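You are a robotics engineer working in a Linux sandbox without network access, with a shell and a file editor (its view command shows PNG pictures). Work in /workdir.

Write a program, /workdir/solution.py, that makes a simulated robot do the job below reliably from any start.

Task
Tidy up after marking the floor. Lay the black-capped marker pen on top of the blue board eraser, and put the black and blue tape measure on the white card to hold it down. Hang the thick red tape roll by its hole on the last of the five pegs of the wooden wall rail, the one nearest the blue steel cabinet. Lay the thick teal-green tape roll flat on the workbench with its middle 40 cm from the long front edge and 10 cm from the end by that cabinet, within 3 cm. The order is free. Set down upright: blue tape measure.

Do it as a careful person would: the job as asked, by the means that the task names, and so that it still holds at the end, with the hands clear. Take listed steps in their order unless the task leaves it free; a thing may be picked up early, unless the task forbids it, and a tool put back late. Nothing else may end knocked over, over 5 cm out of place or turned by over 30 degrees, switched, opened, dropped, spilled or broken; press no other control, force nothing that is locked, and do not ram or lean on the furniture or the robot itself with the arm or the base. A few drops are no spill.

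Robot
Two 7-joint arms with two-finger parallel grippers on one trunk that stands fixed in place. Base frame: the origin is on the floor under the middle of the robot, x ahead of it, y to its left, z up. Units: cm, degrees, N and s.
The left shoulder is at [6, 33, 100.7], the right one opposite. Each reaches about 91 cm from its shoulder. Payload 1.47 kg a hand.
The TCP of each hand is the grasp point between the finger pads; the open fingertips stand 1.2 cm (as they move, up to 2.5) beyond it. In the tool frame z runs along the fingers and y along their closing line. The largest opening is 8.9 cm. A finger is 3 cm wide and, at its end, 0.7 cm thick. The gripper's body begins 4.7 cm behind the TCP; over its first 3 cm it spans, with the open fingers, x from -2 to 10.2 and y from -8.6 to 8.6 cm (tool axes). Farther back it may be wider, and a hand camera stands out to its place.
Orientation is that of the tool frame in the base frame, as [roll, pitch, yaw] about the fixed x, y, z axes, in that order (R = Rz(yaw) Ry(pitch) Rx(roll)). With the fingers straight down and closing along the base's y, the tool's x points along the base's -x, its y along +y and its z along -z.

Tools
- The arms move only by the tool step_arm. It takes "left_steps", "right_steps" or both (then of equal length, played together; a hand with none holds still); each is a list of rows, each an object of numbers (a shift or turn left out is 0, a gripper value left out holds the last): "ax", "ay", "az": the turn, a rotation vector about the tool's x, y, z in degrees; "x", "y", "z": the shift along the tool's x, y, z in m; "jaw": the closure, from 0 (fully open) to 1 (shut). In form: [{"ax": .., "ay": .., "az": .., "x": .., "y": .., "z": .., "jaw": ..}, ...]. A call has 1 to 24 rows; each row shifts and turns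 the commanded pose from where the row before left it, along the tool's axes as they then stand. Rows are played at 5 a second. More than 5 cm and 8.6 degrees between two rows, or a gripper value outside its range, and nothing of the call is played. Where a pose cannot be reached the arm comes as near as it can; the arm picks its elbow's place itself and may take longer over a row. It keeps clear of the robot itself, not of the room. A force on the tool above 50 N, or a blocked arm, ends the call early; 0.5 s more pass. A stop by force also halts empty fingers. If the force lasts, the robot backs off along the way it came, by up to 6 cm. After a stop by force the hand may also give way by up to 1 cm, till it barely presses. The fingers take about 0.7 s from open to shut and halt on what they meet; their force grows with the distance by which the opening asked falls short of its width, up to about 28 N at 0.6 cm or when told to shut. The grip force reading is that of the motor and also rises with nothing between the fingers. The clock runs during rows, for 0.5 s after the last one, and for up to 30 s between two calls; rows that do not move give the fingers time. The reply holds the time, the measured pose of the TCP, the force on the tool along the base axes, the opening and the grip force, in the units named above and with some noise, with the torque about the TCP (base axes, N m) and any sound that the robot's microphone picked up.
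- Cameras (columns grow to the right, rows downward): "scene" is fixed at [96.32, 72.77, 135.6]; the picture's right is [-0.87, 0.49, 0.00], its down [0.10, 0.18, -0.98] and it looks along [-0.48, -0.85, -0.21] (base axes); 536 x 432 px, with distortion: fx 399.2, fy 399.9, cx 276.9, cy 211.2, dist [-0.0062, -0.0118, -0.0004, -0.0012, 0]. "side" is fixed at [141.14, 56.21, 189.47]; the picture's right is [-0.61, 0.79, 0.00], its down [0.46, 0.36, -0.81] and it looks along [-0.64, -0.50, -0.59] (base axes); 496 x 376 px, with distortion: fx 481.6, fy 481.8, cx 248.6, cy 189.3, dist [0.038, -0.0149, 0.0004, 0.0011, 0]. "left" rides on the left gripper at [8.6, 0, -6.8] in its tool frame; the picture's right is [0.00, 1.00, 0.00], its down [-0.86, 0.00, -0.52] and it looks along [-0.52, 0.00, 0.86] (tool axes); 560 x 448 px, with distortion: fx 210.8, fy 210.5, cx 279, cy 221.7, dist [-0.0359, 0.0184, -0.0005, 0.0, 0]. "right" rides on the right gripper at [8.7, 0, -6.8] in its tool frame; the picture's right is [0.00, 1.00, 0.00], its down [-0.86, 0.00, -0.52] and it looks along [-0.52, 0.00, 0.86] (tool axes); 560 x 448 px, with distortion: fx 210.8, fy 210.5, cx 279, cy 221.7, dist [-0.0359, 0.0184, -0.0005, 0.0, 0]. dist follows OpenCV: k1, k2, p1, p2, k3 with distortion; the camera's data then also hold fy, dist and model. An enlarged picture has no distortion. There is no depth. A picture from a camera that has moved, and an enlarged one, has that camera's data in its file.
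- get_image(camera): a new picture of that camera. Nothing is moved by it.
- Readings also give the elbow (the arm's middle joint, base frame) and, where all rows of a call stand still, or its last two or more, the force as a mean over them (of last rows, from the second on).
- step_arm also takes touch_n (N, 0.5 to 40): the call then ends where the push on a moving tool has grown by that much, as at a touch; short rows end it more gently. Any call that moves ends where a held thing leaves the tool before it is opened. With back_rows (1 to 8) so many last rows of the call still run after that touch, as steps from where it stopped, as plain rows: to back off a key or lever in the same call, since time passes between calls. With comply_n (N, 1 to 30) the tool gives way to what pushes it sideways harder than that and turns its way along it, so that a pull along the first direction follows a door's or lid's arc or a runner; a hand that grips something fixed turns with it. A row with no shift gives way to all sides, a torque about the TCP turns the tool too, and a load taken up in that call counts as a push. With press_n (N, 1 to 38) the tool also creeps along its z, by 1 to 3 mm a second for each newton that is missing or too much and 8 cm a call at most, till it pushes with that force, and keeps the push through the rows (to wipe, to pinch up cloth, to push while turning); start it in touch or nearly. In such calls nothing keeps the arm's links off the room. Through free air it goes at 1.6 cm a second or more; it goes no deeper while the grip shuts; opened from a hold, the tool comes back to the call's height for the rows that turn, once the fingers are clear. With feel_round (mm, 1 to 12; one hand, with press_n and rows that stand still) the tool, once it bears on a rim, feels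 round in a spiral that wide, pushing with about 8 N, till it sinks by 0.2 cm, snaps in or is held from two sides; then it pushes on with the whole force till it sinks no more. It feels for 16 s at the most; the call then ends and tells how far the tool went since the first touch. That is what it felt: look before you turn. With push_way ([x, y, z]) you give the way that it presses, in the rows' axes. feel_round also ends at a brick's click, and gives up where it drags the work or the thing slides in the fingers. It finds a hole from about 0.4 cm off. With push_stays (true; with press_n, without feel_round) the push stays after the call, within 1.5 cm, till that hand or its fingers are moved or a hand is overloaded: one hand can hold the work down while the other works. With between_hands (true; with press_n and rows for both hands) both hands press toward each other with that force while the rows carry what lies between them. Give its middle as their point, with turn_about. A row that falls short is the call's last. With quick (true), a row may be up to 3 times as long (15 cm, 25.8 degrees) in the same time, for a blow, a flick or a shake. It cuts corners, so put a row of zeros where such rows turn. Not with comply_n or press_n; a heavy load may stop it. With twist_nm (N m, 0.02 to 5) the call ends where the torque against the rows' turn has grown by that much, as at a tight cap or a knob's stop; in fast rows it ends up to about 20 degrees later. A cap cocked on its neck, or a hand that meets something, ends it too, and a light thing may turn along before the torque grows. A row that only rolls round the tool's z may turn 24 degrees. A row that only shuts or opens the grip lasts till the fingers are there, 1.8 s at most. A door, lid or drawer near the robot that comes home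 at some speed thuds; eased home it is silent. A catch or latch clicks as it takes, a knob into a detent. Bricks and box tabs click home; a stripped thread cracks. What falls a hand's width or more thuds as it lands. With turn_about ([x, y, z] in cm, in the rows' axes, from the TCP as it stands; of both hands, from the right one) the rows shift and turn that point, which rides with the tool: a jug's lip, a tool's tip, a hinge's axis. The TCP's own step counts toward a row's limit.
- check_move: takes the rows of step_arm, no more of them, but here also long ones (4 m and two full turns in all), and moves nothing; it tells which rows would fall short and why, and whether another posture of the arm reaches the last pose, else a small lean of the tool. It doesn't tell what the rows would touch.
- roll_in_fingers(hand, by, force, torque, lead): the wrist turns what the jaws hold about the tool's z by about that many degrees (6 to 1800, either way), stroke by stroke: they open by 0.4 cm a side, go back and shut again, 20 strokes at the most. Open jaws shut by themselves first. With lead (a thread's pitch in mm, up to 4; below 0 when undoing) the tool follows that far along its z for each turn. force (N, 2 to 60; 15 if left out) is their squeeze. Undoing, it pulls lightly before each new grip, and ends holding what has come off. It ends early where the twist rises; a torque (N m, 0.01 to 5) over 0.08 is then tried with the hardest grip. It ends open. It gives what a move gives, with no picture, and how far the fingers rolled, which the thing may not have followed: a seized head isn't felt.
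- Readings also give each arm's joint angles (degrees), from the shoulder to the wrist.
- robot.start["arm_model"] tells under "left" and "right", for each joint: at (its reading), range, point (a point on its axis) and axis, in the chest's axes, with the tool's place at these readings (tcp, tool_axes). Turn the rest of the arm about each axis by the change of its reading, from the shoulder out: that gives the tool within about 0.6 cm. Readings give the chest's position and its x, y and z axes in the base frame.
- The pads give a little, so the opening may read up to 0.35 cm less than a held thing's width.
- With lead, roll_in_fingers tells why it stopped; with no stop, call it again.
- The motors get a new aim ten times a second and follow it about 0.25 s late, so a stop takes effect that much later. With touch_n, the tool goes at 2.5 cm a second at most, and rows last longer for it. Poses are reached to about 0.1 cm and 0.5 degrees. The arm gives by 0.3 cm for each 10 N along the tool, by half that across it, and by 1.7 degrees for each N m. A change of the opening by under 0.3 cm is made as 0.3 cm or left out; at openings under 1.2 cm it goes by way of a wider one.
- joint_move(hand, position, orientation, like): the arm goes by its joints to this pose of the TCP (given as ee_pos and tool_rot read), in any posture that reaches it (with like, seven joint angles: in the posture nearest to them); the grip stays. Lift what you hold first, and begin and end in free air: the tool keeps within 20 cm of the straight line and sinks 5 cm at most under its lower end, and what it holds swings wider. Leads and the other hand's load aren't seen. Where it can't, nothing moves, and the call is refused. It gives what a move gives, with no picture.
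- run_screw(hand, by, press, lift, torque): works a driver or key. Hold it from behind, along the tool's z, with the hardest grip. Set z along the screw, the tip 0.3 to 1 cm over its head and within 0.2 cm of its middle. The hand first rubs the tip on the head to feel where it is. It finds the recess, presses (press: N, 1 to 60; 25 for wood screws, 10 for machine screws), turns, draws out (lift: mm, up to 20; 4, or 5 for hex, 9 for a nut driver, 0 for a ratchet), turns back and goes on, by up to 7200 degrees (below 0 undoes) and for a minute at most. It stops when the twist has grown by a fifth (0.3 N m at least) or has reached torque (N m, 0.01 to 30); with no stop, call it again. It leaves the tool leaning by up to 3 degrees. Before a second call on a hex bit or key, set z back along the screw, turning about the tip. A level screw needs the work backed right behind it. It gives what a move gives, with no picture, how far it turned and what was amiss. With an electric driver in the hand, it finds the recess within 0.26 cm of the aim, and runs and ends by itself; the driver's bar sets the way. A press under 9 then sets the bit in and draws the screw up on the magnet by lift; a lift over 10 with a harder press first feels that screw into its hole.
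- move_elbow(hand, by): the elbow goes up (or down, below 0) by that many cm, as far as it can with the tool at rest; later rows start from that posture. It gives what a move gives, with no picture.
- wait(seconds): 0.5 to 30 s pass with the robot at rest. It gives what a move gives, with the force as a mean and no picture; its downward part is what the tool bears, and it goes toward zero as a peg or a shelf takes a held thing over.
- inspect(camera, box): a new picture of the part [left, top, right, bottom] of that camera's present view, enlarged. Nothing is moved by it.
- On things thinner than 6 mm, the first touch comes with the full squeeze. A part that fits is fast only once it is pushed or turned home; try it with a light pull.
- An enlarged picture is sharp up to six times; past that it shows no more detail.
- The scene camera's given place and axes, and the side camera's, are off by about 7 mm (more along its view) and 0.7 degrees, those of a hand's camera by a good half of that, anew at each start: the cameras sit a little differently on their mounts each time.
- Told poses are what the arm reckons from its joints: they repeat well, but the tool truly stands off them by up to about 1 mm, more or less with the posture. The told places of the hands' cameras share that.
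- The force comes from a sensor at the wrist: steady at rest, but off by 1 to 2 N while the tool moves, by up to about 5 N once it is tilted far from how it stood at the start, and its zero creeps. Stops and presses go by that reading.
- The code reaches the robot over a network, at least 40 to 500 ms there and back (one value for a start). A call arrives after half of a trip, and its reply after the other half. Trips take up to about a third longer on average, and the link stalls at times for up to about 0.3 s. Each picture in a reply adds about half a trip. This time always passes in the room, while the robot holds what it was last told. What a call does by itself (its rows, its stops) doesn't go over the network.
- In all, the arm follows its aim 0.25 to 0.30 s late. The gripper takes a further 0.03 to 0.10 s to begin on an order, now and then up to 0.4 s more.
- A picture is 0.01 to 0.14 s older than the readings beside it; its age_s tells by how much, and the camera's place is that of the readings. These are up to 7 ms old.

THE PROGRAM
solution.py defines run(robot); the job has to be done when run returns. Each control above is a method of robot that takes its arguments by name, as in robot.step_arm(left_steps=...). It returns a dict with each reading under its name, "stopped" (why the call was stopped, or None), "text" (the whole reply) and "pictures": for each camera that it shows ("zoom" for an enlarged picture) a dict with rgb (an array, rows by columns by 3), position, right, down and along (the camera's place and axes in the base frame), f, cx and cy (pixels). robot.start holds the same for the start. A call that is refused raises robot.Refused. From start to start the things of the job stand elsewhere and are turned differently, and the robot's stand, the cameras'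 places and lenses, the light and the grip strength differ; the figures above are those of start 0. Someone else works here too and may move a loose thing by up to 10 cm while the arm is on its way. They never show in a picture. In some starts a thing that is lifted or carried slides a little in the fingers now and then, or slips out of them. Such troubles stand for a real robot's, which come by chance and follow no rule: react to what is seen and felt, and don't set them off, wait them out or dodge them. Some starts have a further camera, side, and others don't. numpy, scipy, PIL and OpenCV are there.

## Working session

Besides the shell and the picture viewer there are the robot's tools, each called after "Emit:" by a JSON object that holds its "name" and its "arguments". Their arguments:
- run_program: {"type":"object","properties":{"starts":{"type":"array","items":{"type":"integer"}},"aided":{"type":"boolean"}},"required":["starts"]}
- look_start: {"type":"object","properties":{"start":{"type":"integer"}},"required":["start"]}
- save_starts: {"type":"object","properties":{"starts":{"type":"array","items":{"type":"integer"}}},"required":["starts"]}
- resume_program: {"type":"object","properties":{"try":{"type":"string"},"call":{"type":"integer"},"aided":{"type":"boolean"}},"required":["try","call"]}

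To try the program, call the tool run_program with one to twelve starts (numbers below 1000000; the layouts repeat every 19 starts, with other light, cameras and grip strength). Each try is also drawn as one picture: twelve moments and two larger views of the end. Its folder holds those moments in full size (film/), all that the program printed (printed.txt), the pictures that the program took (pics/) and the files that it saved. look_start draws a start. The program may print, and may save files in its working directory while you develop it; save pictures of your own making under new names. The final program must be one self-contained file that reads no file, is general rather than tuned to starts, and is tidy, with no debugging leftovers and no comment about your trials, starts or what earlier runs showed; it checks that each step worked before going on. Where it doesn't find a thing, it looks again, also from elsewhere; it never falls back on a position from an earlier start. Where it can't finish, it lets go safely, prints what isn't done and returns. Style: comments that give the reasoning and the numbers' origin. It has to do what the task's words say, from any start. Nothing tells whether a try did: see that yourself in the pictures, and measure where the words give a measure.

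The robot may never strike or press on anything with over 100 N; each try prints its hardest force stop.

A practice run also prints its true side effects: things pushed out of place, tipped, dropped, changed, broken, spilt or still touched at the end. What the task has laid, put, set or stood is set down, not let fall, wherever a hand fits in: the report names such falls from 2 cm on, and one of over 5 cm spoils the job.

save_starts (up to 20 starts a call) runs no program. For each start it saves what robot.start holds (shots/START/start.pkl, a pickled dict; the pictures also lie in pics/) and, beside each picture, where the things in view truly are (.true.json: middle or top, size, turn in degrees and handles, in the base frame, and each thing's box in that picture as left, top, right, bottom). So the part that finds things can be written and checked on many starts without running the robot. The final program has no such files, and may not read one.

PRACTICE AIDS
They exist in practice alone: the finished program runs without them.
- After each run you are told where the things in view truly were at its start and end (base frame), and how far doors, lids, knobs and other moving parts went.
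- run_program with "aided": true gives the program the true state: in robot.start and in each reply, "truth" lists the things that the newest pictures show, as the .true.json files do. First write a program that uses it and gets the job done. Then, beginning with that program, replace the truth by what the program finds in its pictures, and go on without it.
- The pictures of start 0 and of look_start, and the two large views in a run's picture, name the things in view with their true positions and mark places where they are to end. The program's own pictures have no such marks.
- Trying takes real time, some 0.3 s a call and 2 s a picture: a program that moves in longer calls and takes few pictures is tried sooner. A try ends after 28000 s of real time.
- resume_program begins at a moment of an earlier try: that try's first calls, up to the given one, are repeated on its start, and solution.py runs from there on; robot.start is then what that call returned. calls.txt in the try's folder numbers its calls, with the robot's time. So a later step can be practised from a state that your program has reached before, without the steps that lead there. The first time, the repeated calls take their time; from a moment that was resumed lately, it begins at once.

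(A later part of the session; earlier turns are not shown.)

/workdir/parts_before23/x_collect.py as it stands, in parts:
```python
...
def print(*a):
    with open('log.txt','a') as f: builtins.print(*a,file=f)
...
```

Emit:
{"name": "run_program", "arguments": {"starts": [100,101,102,103,104,105,106,107,108,109,110,111], "aided": false}}

```text
start 100: the program ran to its end; ended at 174 s after 97 calls; force stops 0; side effects: none; picture: runs/024_start100/film.png
truly, at the start (base frame, cm): marker pen middle [39.2, 2.8, 90.9], turned -27.0 degrees; board eraser middle [47.4, -10.7, 91.5], turned 35.0 degrees; tape measure middle [69.1, -12.2, 93.3], turned -21.0 degrees; index card middle [78.8, -6.3, 90.1], turned -25.0 degrees; floor tape roll middle [63.4, -26.8, 92.5], turned -8.0 degrees; fifth tape peg top [85.9, -36.4, 130.6], turned -135.0 degrees; floor tape roll middle [52.0, 9.1, 92.5], turned -129.0 degrees
truly, at the end (base frame, cm): marker pen middle [47.2, -10.7, 93.9], turned -55.0 degrees; board eraser middle [47.4, -10.7, 91.5], turned 35.0 degrees; tape measure middle [78.8, -6.4, 93.6], turned 5.0 degrees; index card middle [78.8, -6.3, 90.1], turned -25.0 degrees; floor tape roll middle [84.9, -35.4, 127.0], turned 57.0 degrees; fifth tape peg top [85.9, -36.4, 130.6], turned -135.0 degrees; floor tape roll middle [60.0, -24.9, 92.5], turned 173.0 degrees; rubber stamp middle [41.0, -41.0, 93.8], turned -135.0 degrees; lid middle [48.1, -73.5, 108.3], turned 135.0 degrees; first aid cabinet door middle [36.5, -77.6, 148.0], turned to 0.0 degrees (shut 0.0, open 105.0); drink bottle middle [48.1, -73.5, 99.4], turned 135.0 degrees
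truly, parts that move: top drawer slides from 0 (shut) to 455 (open) mm: 0 at the start, 0 to 0 on the way, 0 at the end; equipment cleaner bottle trigger turns from 0 (shut) to 20 (open) degrees: -0 at the start, -0 to -0 on the way, -0 at the end; second drawer slides from 0 (shut) to 455 (open) mm: 0 at the start, 0 to 0 on the way, 0 at the end; kitchen scale tare button slides from 0 (shut) to 2 (open) mm: -0 at the start, -0 to -0 on the way, -0 at the end; first aid cabinet door turns from 0 (shut) to 105 (open) degrees: 0 at the start, 0 to 0 on the way, 0 at the end
All four things are in place.

start 101: the program ran to its end; ended at 251 s after 114 calls; force stops 0; side effects: none; picture: runs/024_start101/film.png
truly, at the start (base frame, cm): marker pen middle [35.7, 0.6, 90.9], turned 80.0 degrees; board eraser middle [46.4, -5.2, 91.5], turned 135.0 degrees; tape measure middle [73.1, -9.7, 93.3], turned -89.0 degrees; index card middle [73.8, 9.1, 90.1], turned 109.0 degrees; floor tape roll middle [60.0, -23.5, 92.5], turned -5.0 degrees; fifth tape peg top [89.4, -32.9, 130.6], turned -135.0 degrees; floor tape roll middle [52.3, 8.3, 92.5], turned 133.0 degrees; workbench top top [143.2, 44.2, 90.0], turned 135.0 degrees
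truly, at the end (base frame, cm): marker pen middle [46.5, -5.2, 94.0], turned 46.0 degrees; board eraser middle [46.4, -5.2, 91.5], turned 135.0 degrees; tape measure middle [73.7, 9.1, 93.6], turned -130.0 degrees; index card middle [73.8, 9.1, 90.1], turned 109.0 degrees; floor tape roll middle [88.3, -31.7, 127.0], turned -127.0 degrees; fifth tape peg top [89.4, -32.9, 130.6], turned -135.0 degrees; floor tape roll middle [63.7, -20.9, 92.5], turned 102.0 degrees; workbench top top [143.2, 44.2, 90.0], turned 135.0 degrees; lid middle [51.6, -70.0, 108.3], turned 135.0 degrees; first aid cabinet door middle [40.0, -74.1, 148.0], turned to 0.0 degrees (shut 0.0, open 105.0); rubber stamp middle [44.5, -37.5, 93.8], turned -135.0 degrees; drink bottle middle [51.6, -70.0, 99.4], turned 135.0 degrees
truly, parts that move: first aid cabinet door turns from 0 (shut) to 105 (open) degrees: 0 at the start, 0 to 0 on the way, 0 at the end; equipment cleaner bottle trigger turns from 0 (shut) to 20 (open) degrees: -0 at the start, -0 to -0 on the way, -0 at the end
At 206 s: the marker is not between the fingers.
All four things are in place.

start 102: the program ran to its end; ended at 204 s after 112 calls; force stops 0; side effects: none; picture: runs/024_start102/film.png
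truly, at the start (base frame, cm): marker pen middle [35.4, -0.1, 90.9], turned 132.0 degrees; board eraser middle [43.1, 1.5, 91.5], turned -122.0 degrees; tape measure middle [52.8, -27.3, 93.3], turned -137.0 degrees; index card middle [63.6, 0.8, 90.1], turned 81.0 degrees; floor tape roll middle [65.8, -21.4, 92.5], turned -67.0 degrees; fifth tape peg top [85.9, -36.4, 130.6], turned -135.0 degrees; floor tape roll middle [53.0, 11.7, 92.5], turned 60.0 degrees
truly, at the end (base frame, cm): marker pen middle [43.1, 1.5, 93.9], turned 148.0 degrees; board eraser middle [43.1, 1.5, 91.5], turned -122.0 degrees; tape measure middle [63.8, 0.6, 93.6], turned -39.0 degrees; index card middle [63.6, 0.8, 90.1], turned 81.0 degrees; floor tape roll middle [84.9, -35.4, 127.0], turned 57.0 degrees; fifth tape peg top [85.9, -36.4, 130.6], turned -135.0 degrees; floor tape roll middle [60.1, -24.6, 92.5], turned -14.0 degrees; lid middle [48.1, -73.5, 108.3], turned 135.0 degrees; rubber stamp middle [41.0, -41.0, 93.8], turned -135.0 degrees; first aid cabinet door middle [36.5, -77.6, 148.0], turned to 0.0 degrees (shut 0.0, open 105.0); drink bottle middle [48.1, -73.5, 99.4], turned 135.0 degrees
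truly, parts that move: top drawer slides from 0 (shut) to 455 (open) mm: 0 at the start, 0 to 0 on the way, 0 at the end; equipment cleaner bottle trigger turns from 0 (shut) to 20 (open) degrees: -0 at the start, -0 to -0 on the way, -0 at the end; second drawer slides from 0 (shut) to 455 (open) mm: 0 at the start, 0 to 0 on the way, 0 at the end; first aid cabinet door turns from 0 (shut) to 105 (open) degrees: 0 at the start, 0 to 0 on the way, 0 at the end
At 155 s: the marker is not between the fingers.
All four things are in place.

start 103: the program ran to its end; ended at 211 s after 101 calls; force stops 0; side effects: none; picture: runs/024_start103/film.png
truly, at the start (base frame, cm): marker pen middle [44.8, 5.4, 90.9], turned -134.0 degrees; board eraser middle [51.0, -19.4, 91.5], turned 47.0 degrees; tape measure middle [57.1, -14.3, 93.3], turned 127.0 degrees; index card middle [80.0, 2.8, 90.1], turned -114.0 degrees; floor tape roll middle [67.5, -23.4, 92.5], turned -124.0 degrees; fifth tape peg top [93.0, -36.4, 130.6], turned -135.0 degrees; floor tape roll middle [60.5, 3.1, 92.5], turned 97.0 degrees
truly, at the end (base frame, cm): marker pen middle [51.1, -19.4, 93.9], turned 136.0 degrees; board eraser middle [51.0, -19.4, 91.5], turned 47.0 degrees; tape measure middle [80.0, 2.6, 93.6], turned 156.0 degrees; index card middle [80.0, 2.8, 90.1], turned -114.0 degrees; floor tape roll middle [92.1, -35.5, 127.0], turned -120.0 degrees; fifth tape peg top [93.0, -36.4, 130.6], turned -135.0 degrees; floor tape roll middle [67.3, -24.6, 92.5], turned 51.0 degrees; rubber stamp middle [48.1, -41.0, 93.8], turned -135.0 degrees; lid middle [55.2, -73.5, 108.3], turned 135.0 degrees; first aid cabinet door middle [43.6, -77.6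, 148.0], turned to 0.0 degrees (shut 0.0, open 105.0)
truly, parts that move: top drawer slides from 0 (shut) to 455 (open) mm: 0 at the start, 0 to 0 on the way, 0 at the end; second drawer slides from 0 (shut) to 455 (open) mm: 0 at the start, 0 to 0 on the way, 0 at the end; first aid cabinet door turns from 0 (shut) to 105 (open) degrees: 0 at the start, 0 to 0 on the way, 0 at the end
All four things are in place.

start 104: the program ran to its end; ended at 190 s after 101 calls; force stops 0; side effects: none; picture: runs/024_start104/film.png
truly, at the start (base frame, cm): marker pen middle [25.8, 21.6, 90.9], turned -134.0 degrees; board eraser middle [38.8, 22.8, 91.5], turned 2.0 degrees; tape measure middle [51.1, 40.6, 93.3], turned 99.0 degrees; index card middle [62.5, 50.6, 90.1], turned -156.0 degrees; floor tape roll middle [61.5, 27.5, 92.5], turned 150.0 degrees; fifth tape peg top [86.5, 35.0, 130.6], turned -90.0 degrees; floor tape roll middle [40.3, 40.0, 92.5], turned 156.0 degrees; workbench top top [70.0, 127.5, 90.0], turned -180.0 degrees
truly, at the end (base frame, cm): marker pen middle [38.7, 22.7, 93.9], turned -88.0 degrees; board eraser middle [38.8, 22.8, 91.5], turned 2.0 degrees; tape measure middle [62.3, 50.5, 93.6], turned 68.0 degrees; index card middle [62.5, 50.6, 90.1], turned -156.0 degrees; floor tape roll middle [84.9, 35.0, 127.0], turned 96.0 degrees; fifth tape peg top [86.5, 35.0, 130.6], turned -90.0 degrees; floor tape roll middle [60.2, 24.6, 92.5], turned 170.0 degrees; workbench top top [70.0, 127.5, 90.0], turned -180.0 degrees
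truly, parts that move: first aid cabinet door turns from 0 (shut) to 105 (open) degrees: 0 at the start, 0 to 0 on the way, 0 at the end; equipment cleaner bottle trigger turns from 0 (shut) to 20 (open) degrees: -0 at the start, -0 to -0 on the way, -0 at the end
All four things are in place.

start 105: the program ran to its end; ended at 201 s after 102 calls; force stops 0; side effects: none; picture: runs/024_start105/film.png
truly, at the start (base frame, cm): marker pen middle [43.0, -7.4, 90.9], turned 46.0 degrees; board eraser middle [54.0, -7.8, 91.5], turned -50.0 degrees; tape measure middle [51.3, -19.8, 93.3], turned -43.0 degrees; index card middle [74.5, 4.4, 90.1], turned -6.0 degrees; floor tape roll middle [72.1, -24.0, 92.5], turned -151.0 degrees; fifth tape peg top [93.0, -36.4, 130.6], turned -135.0 degrees; floor tape roll middle [60.3, 10.4, 92.5], turned -133.0 degrees
truly, at the end (base frame, cm): marker pen middle [54.4, -7.6, 93.9], turned 39.0 degrees; board eraser middle [54.0, -7.8, 91.5], turned -50.0 degrees; tape measure middle [75.0, 4.5, 93.6], turned -6.0 degrees; index card middle [74.5, 4.4, 90.1], turned -6.0 degrees; floor tape roll middle [92.2, -35.8, 127.0], turned -127.0 degrees; fifth tape peg top [93.0, -36.4, 130.6], turned -135.0 degrees; floor tape roll middle [67.4, -24.7, 92.5], turned -165.0 degrees; rubber stamp middle [48.1, -41.0, 93.8], turned -135.0 degrees; lid middle [55.2, -73.5, 108.3], turned 135.0 degrees; first aid cabinet door middle [43.6, -77.6, 148.0], turned to 0.0 degrees (shut 0.0, open 105.0)
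truly, parts that move: top drawer slides from 0 (shut) to 455 (open) mm: 0 at the start, 0 to 0 on the way, 0 at the end; second drawer slides from 0 (shut) to 455 (open) mm: 0 at the start, 0 to 0 on the way, 0 at the end; first aid cabinet door turns from 0 (shut) to 105 (open) degrees: 0 at the start, 0 to 0 on the way, 0 at the end
All four things are in place.

start 106: the program ran to its end; ended at 225 s after 107 calls; force stops 0; side effects: none; picture: runs/024_start106/film.png
truly, at the start (base frame, cm): marker pen middle [42.9, -0.7, 90.9], turned 49.0 degrees; board eraser middle [51.8, -11.8, 91.5], turned 132.0 degrees; tape measure middle [58.4, -16.9, 93.3], turned -59.0 degrees; index card middle [79.5, 11.5, 90.1], turned -112.0 degrees; floor tape roll middle [74.2, -14.6, 92.5], turned -134.0 degrees; fifth tape peg top [89.4, -32.9, 130.6], turned -135.0 degrees; floor tape roll middle [52.8, 14.3, 92.5], turned 25.0 degrees; rubber stamp middle [44.5, -37.5, 93.8], turned -135.0 degrees; lid middle [51.6, -70.0, 108.3], turned 135.0 degrees
truly, at the end (base frame, cm): marker pen middle [51.9, -11.7, 93.9], turned 41.0 degrees; board eraser middle [51.8, -11.8, 91.5], turned 132.0 degrees; tape measure middle [79.5, 11.7, 93.6], turned -22.0 degrees; index card middle [79.5, 11.5, 90.1], turned -112.0 degrees; floor tape roll middle [88.4, -32.0, 127.0], turned 55.0 degrees; fifth tape peg top [89.4, -32.9, 130.6], turned -135.0 degrees; floor tape roll middle [63.3, -21.2, 92.5], turned -15.0 degrees; lid middle [51.6, -70.0, 108.3], turned 135.0 degrees; first aid cabinet door middle [40.0, -74.1, 148.0], turned to 0.0 degrees (shut 0.0, open 105.0); rubber stamp middle [44.5, -37.5, 93.8], turned -135.0 degrees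; drink bottle middle [51.6, -70.0, 99.4], turned 135.0 degrees
truly, parts that move: first aid cabinet door turns from 0 (shut) to 105 (open) degrees: 0 at the start, 0 to 0 on the way, 0 at the end; top drawer slides from 0 (shut) to 455 (open) mm: 0 at the start, 0 to 0 on the way, 0 at the end; second drawer slides from 0 (shut) to 455 (open) mm: 0 at the start, 0 to 0 on the way, 0 at the end
All four things are in place.

start 107: the program ran to its end; ended at 215 s after 103 calls; force stops 0; side effects: none; picture: runs/024_start107/film.png
truly, at the start (base frame, cm): marker pen middle [25.0, 27.3, 90.9], turned -70.0 degrees; board eraser middle [38.1, 27.8, 91.5], turned -107.0 degrees; tape measure middle [49.9, 32.0, 93.3], turned -9.0 degrees; index card middle [57.6, 45.2, 90.1], turned -37.0 degrees; floor tape roll middle [61.3, 30.2, 92.5], turned 176.0 degrees; fifth tape peg top [86.5, 40.0, 130.6], turned -90.0 degrees; floor tape roll middle [31.4, 44.4, 92.5], turned -162.0 degrees
truly, at the end (base frame, cm): marker pen middle [38.3, 27.5, 93.9], turned -16.0 degrees; board eraser middle [38.1, 27.8, 91.5], turned -107.0 degrees; tape measure middle [57.4, 45.3, 93.6], turned -23.0 degrees; index card middle [57.6, 45.2, 90.1], turned -38.0 degrees; floor tape roll middle [85.5, 40.0, 127.0], turned -113.0 degrees; fifth tape peg top [86.5, 40.0, 130.6], turned -90.0 degrees; floor tape roll middle [60.3, 30.3, 92.5], turned -134.0 degrees
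truly, parts that move: top drawer slides from 0 (shut) to 455 (open) mm: 0 at the start, 0 to 0 on the way, 0 at the end; second drawer slides from 0 (shut) to 455 (open) mm: 0 at the start, 0 to 0 on the way, 0 at the end
At 161 s: the fingers met something on the way to the marker.
All four things are in place.

start 108: the program ran to its end; ended at 191 s after 96 calls; force stops 0; side effects: none; picture: runs/024_start108/film.png
truly, at the start (base frame, cm): marker pen middle [25.2, 22.6, 90.9], turned 162.0 degrees; board eraser middle [43.1, 25.4, 91.5], turned 99.0 degrees; tape measure middle [65.3, 18.3, 93.3], turned 42.0 degrees; index card middle [46.6, 61.2, 90.1], turned -38.0 degrees; floor tape roll middle [60.2, 30.4, 92.5], turned 0.0 degrees; fifth tape peg top [86.5, 35.0, 130.6], turned -90.0 degrees; floor tape roll middle [52.4, 46.7, 92.5], turned 116.0 degrees; workbench top top [70.0, 127.5, 90.0], turned -180.0 degrees
truly, at the end (base frame, cm): marker pen middle [43.3, 25.2, 93.9], turned 8.0 degrees; board eraser middle [43.1, 25.4, 91.5], turned 98.0 degrees; tape measure middle [46.9, 61.1, 93.6], turned 142.0 degrees; index card middle [46.6, 61.2, 90.1], turned -38.0 degrees; floor tape roll middle [85.3, 35.0, 126.9], turned 10.0 degrees; fifth tape peg top [86.5, 35.0, 130.6], turned -90.0 degrees; floor tape roll middle [60.0, 25.1, 92.5], turned 86.0 degrees; workbench top top [70.0, 127.5, 90.0], turned -180.0 degrees
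truly, parts that move: second drawer slides from 0 (shut) to 455 (open) mm: 0 at the start, 0 to 0 on the way, 0 at the end; equipment cleaner bottle trigger turns from 0 (shut) to 20 (open) degrees: -0 at the start, -0 to -0 on the way, -0 at the end; kitchen scale tare button slides from 0 (shut) to 2 (open) mm: -0 at the start, -0 to -0 on the way, -0 at the end; first aid cabinet door turns from 0 (shut) to 105 (open) degrees: 0 at the start, 0 to 0 on the way, 0 at the end
All four things are in place.

start 109: the program ran to its end; ended at 191 s after 110 calls; force stops 0; side effects: none; picture: runs/024_start109/film.png
truly, at the start (base frame, cm): marker pen middle [42.6, -5.4, 90.9], turned 44.0 degrees; board eraser middle [49.9, -8.7, 91.5], turned 135.0 degrees; tape measure middle [57.8, -18.2, 93.3], turned 69.0 degrees; index card middle [79.6, -10.5, 90.1], turned -9.0 degrees; floor tape roll middle [68.3, -23.6, 92.5], turned 134.0 degrees; fifth tape peg top [93.0, -36.4, 130.6], turned -135.0 degrees; floor tape roll middle [55.4, 9.8, 92.5], turned 85.0 degrees; workbench top top [146.7, 40.7, 90.0], turned 135.0 degrees
truly, at the end (base frame, cm): marker pen middle [50.0, -8.8, 93.9], turned 45.0 degrees; board eraser middle [49.9, -8.7, 91.5], turned 135.0 degrees; tape measure middle [79.6, -10.3, 93.6], turned 22.0 degrees; index card middle [79.6, -10.5, 90.1], turned -9.0 degrees; floor tape roll middle [91.8, -35.3, 127.0], turned -129.0 degrees; fifth tape peg top [93.0, -36.4, 130.6], turned -135.0 degrees; floor tape roll middle [67.4, -24.5, 92.5], turned 38.0 degrees; rubber stamp middle [48.1, -41.0, 93.8], turned -135.0 degrees; lid middle [55.2, -73.5, 108.3], turned 135.0 degrees; first aid cabinet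 door middle [43.6, -77.6, 148.0], turned to 0.0 degrees (shut 0.0, open 105.0)
truly, parts that move: top drawer slides from 0 (shut) to 455 (open) mm: 0 at the start, 0 to 0 on the way, 0 at the end; equipment cleaner bottle trigger turns from 0 (shut) to 20 (open) degrees: -0 at the start, -0 to -0 on the way, -0 at the end; second drawer slides from 0 (shut) to 455 (open) mm: 0 at the start, 0 to 0 on the way, 0 at the end; first aid cabinet door turns from 0 (shut) to 105 (open) degrees: 0 at the start, 0 to 0 on the way, 0 at the end
At 90 s: the tape measure slipped out of the fingers.
All four things are in place.

start 110: the program ran to its end; ended at 186 s after 106 calls; force stops 0; side effects: none; picture: runs/024_start110/film.png
truly, at the start (base frame, cm): marker pen middle [39.5, -1.7, 90.9], turned -160.0 degrees; board eraser middle [47.2, -13.3, 91.5], turned 49.0 degrees; tape measure middle [80.6, -22.5, 93.3], turned -99.0 degrees; index card middle [70.7, -6.8, 90.1], turned 109.0 degrees; floor tape roll middle [67.2, -24.7, 92.5], turned -45.0 degrees; fifth tape peg top [93.0, -36.4, 130.6], turned -135.0 degrees; floor tape roll middle [55.2, 9.2, 92.5], turned -89.0 degrees
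truly, at the end (base frame, cm): marker pen middle [47.6, -13.3, 93.9], turned 139.0 degrees; board eraser middle [47.2, -13.3, 91.5], turned 49.0 degrees; tape measure middle [70.8, -6.8, 93.6], turned -85.0 degrees; index card middle [70.7, -6.8, 90.1], turned 109.0 degrees; floor tape roll middle [91.9, -35.4, 127.0], turned 51.0 degrees; fifth tape peg top [93.0, -36.4, 130.6], turned -135.0 degrees; floor tape roll middle [67.1, -24.8, 92.5], turned -148.0 degrees; rubber stamp middle [48.1, -41.0, 93.8], turned -135.0 degrees; lid middle [55.2, -73.5, 108.3], turned 135.0 degrees; first aid cabinet door middle [43.6, -77.6, 148.0], turned to 0.0 degrees (shut 0.0, open 105.0)
truly, parts that move: top drawer slides from 0 (shut) to 455 (open) mm: 0 at the start, 0 to 0 on the way, 0 at the end; second drawer slides from 0 (shut) to 455 (open) mm: 0 at the start, 0 to 0 on the way, 0 at the end; first aid cabinet door turns from 0 (shut) to 105 (open) degrees: 0 at the start, 0 to 0 on the way, 0 at the end
At 85 s: the tape measure slipped out of the fingers.
All four things are in place.

start 111: the program ran to its end; ended at 168 s after 92 calls; force stops 0; side effects: none; picture: runs/024_start111/film.png
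truly, at the start (base frame, cm): marker pen middle [22.7, 26.7, 90.9], turned 66.0 degrees; board eraser middle [36.5, 24.1, 91.5], turned -180.0 degrees; tape measure middle [55.6, 21.9, 93.3], turned -172.0 degrees; index card middle [45.8, 34.1, 90.1], turned -164.0 degrees; floor tape roll middle [61.5, 35.1, 92.5], turned -16.0 degrees; fifth tape peg top [86.5, 35.0, 130.6], turned -90.0 degrees; floor tape roll middle [44.7, 52.9, 92.5], turned 177.0 degrees; workbench top top [70.0, 127.5, 90.0], turned -180.0 degrees
truly, at the end (base frame, cm): marker pen middle [36.4, 24.4, 93.9], turned 92.0 degrees; board eraser middle [36.5, 24.1, 91.5], turned -180.0 degrees; tape measure middle [45.6, 33.9, 93.6], turned -163.0 degrees; index card middle [45.8, 34.1, 90.1], turned -164.0 degrees; floor tape roll middle [85.4, 35.0, 127.0], turned 91.0 degrees; fifth tape peg top [86.5, 35.0, 130.6], turned -90.0 degrees; floor tape roll middle [60.1, 25.1, 92.5], turned 157.0 degrees
truly, parts that move: equipment cleaner bottle trigger turns from 0 (shut) to 20 (open) degrees: -0 at the start, -0 to -0 on the way, -0 at the end; second drawer slides from 0 (shut) to 455 (open) mm: 0 at the start, 0 to 0 on the way, 0 at the end
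All four things are in place.
```

View /workdir/runs/024_start109/film.png

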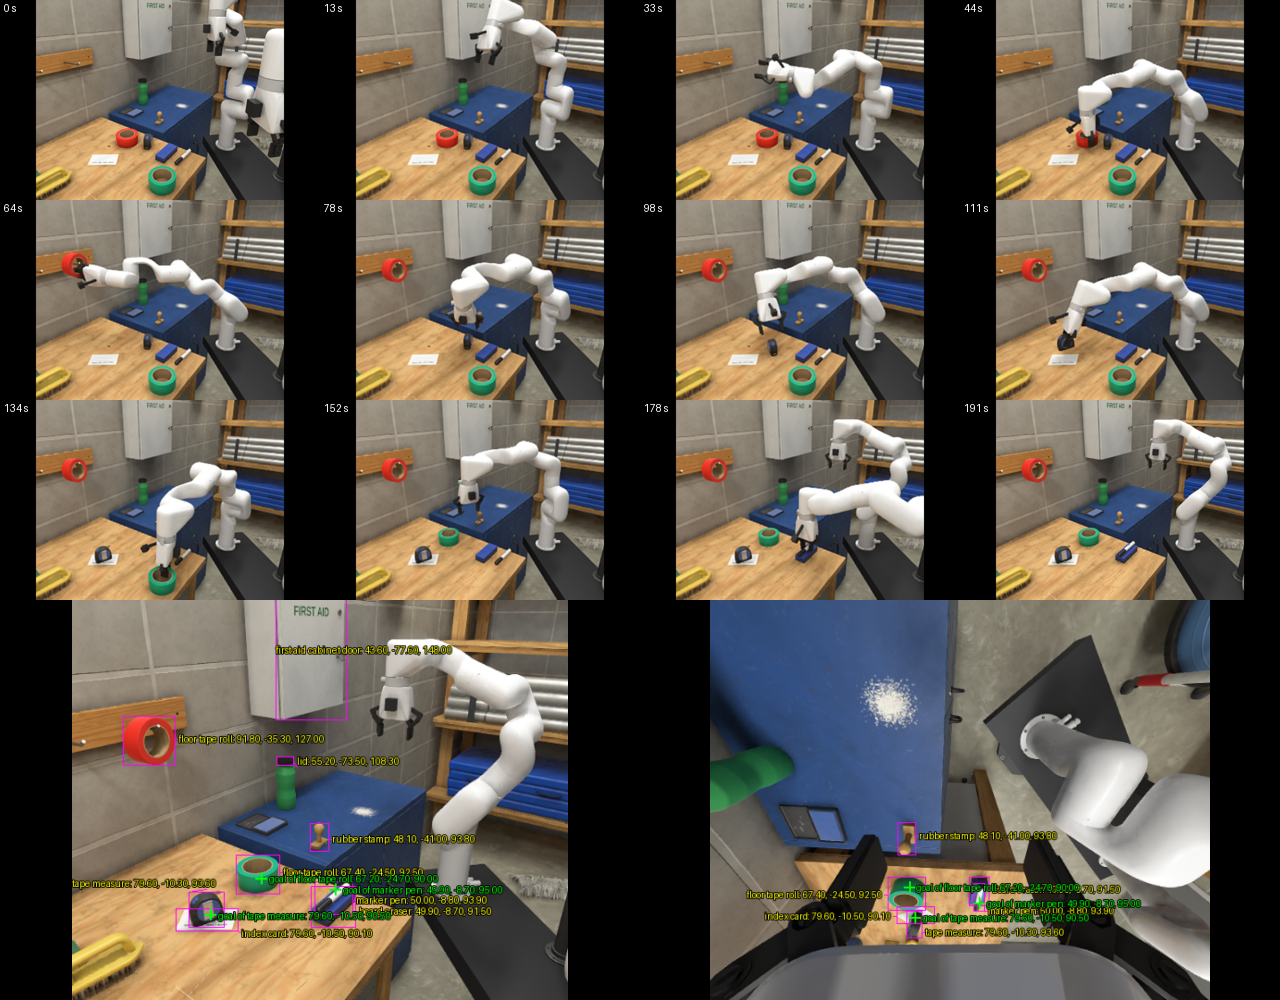

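```bash
cd /workdir && ls runs/024_start107 runs/024_start107/film; grep -n "" runs/024_start107/calls.txt | sed -n 70,103p | cut -c1-220
```

```text
runs/024_start107:
calls.txt
film
film.png
pics
printed.txt
solution.py

runs/024_start107/film:
00_0s.png
01_12s.png
02_32s.png
03_44s.png
04_64s.png
05_77s.png
06_99s.png
07_117s.png
08_140s.png
09_161s.png
10_192s.png
11_215s.png
70:70 151.3 s joint_move
71:71 151.7 s get_image
72:72 153.3 s step_arm
73:73 154.8 s step_arm
74:74 158.9 s step_arm
75:75 159.2 s get_image
76:76 161.1 s step_arm
77:77 162.3 s step_arm
78:78 163.8 s step_arm
79:79 164.1 s get_image
80:80 169.0 s joint_move
81:81 169.4 s get_image
82:82 171.1 s step_arm
83:83 172.6 s step_arm
84:84 176.9 s step_arm
85:85 177.2 s get_image
86:86 179.0 s step_arm
87:87 180.9 s step_arm
88:88 184.0 s step_arm
89:89 184.4 s get_image
90:90 185.8 s step_arm
91:91 188.5 s step_arm
92:92 191.9 s step_arm
93:93 193.4 s step_arm
94:94 195.5 s step_arm
95:95 196.9 s step_arm
96:96 197.3 s get_image
97:97 200.5 s joint_move
98:98 200.8 s get_image
99:99 206.4 s joint_move
100:100 206.8 s get_image
101:101 209.3 s joint_move
102:102 211.3 s joint_move
103:103 214.3 s joint_move
```

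```bash
cd /workdir && ls runs/024_start107/pics | grep png | tail -12; python - <<'EOF'
import glob,cv2,numpy as np
fs=sorted(glob.glob('runs/024_start107/pics/*.png'))[-8:-4]
print(fs)
cv2.imwrite('m107.png',np.vstack([np.hstack([cv2.imread(f) for f in fs[:2]]),np.hstack([cv2.imread(f) for f in fs[2:]])]))
EOF
```

```text
076_left.png
081_left.png
089_left.png
092_left.png
096_left.png
101_left.png
103_left.png
108_left.png
113_left.png
121_left.png
123_left.png
126_left.png
['runs/024_start107/pics/096_left.png', 'runs/024_start107/pics/101_left.png', 'runs/024_start107/pics/103_left.png', 'runs/024_start107/pics/108_left.png']
```

View /workdir/m107.png

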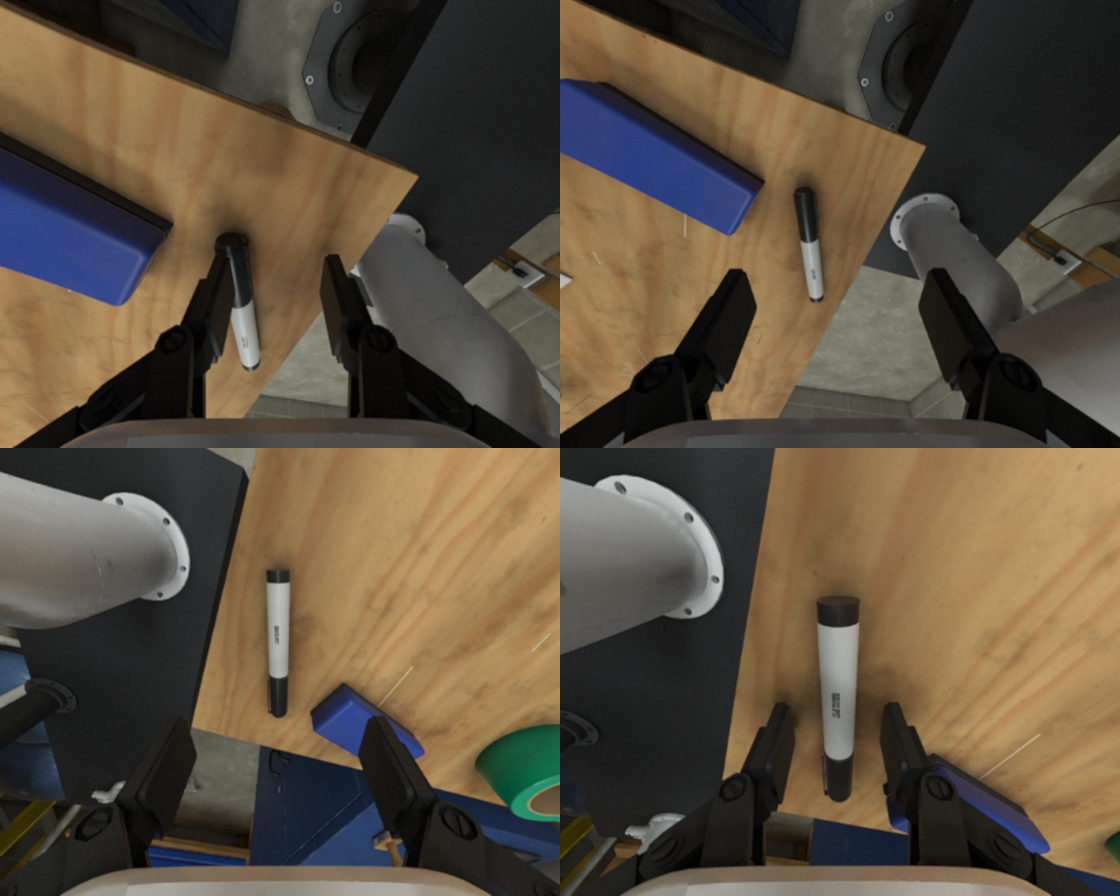

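```bash
cd /workdir && python - <<'EOF'
import glob,cv2,numpy as np
d='runs/024_start107/pics/'
cv2.imwrite('m107b.png',np.hstack([cv2.imread(d+'092_left.png'),cv2.imread(d+'101_left.png')]))
EOF
cat runs/024_start107/pics/092_left.json; echo; cat runs/024_start107/pics/101_left.json
```

```text
{"position": [28.17, 19.17, 107.52], "right": [-0.9402, -0.3405, -0.0041], "down": [-0.293, 0.803, 0.5191], "along": [-0.1735, 0.4892, -0.8547], "f": 210.8, "cx": 279.0, "cy": 221.7, "fy": 210.5, "dist": [-0.0359, 0.0184, -0.0005, 0.0, 0], "model": "radial", "age_s": 0.098}
{"position": [28.16, 19.36, 107.72], "right": [-0.94, -0.3411, 0.0065], "down": [-0.289, 0.8065, 0.5157], "along": [-0.1811, 0.4829, -0.8567], "f": 210.8, "cx": 279.0, "cy": 221.7, "fy": 210.5, "dist": [-0.0359, 0.0184, -0.0005, 0.0, 0], "model": "radial", "age_s": 0.088}
```

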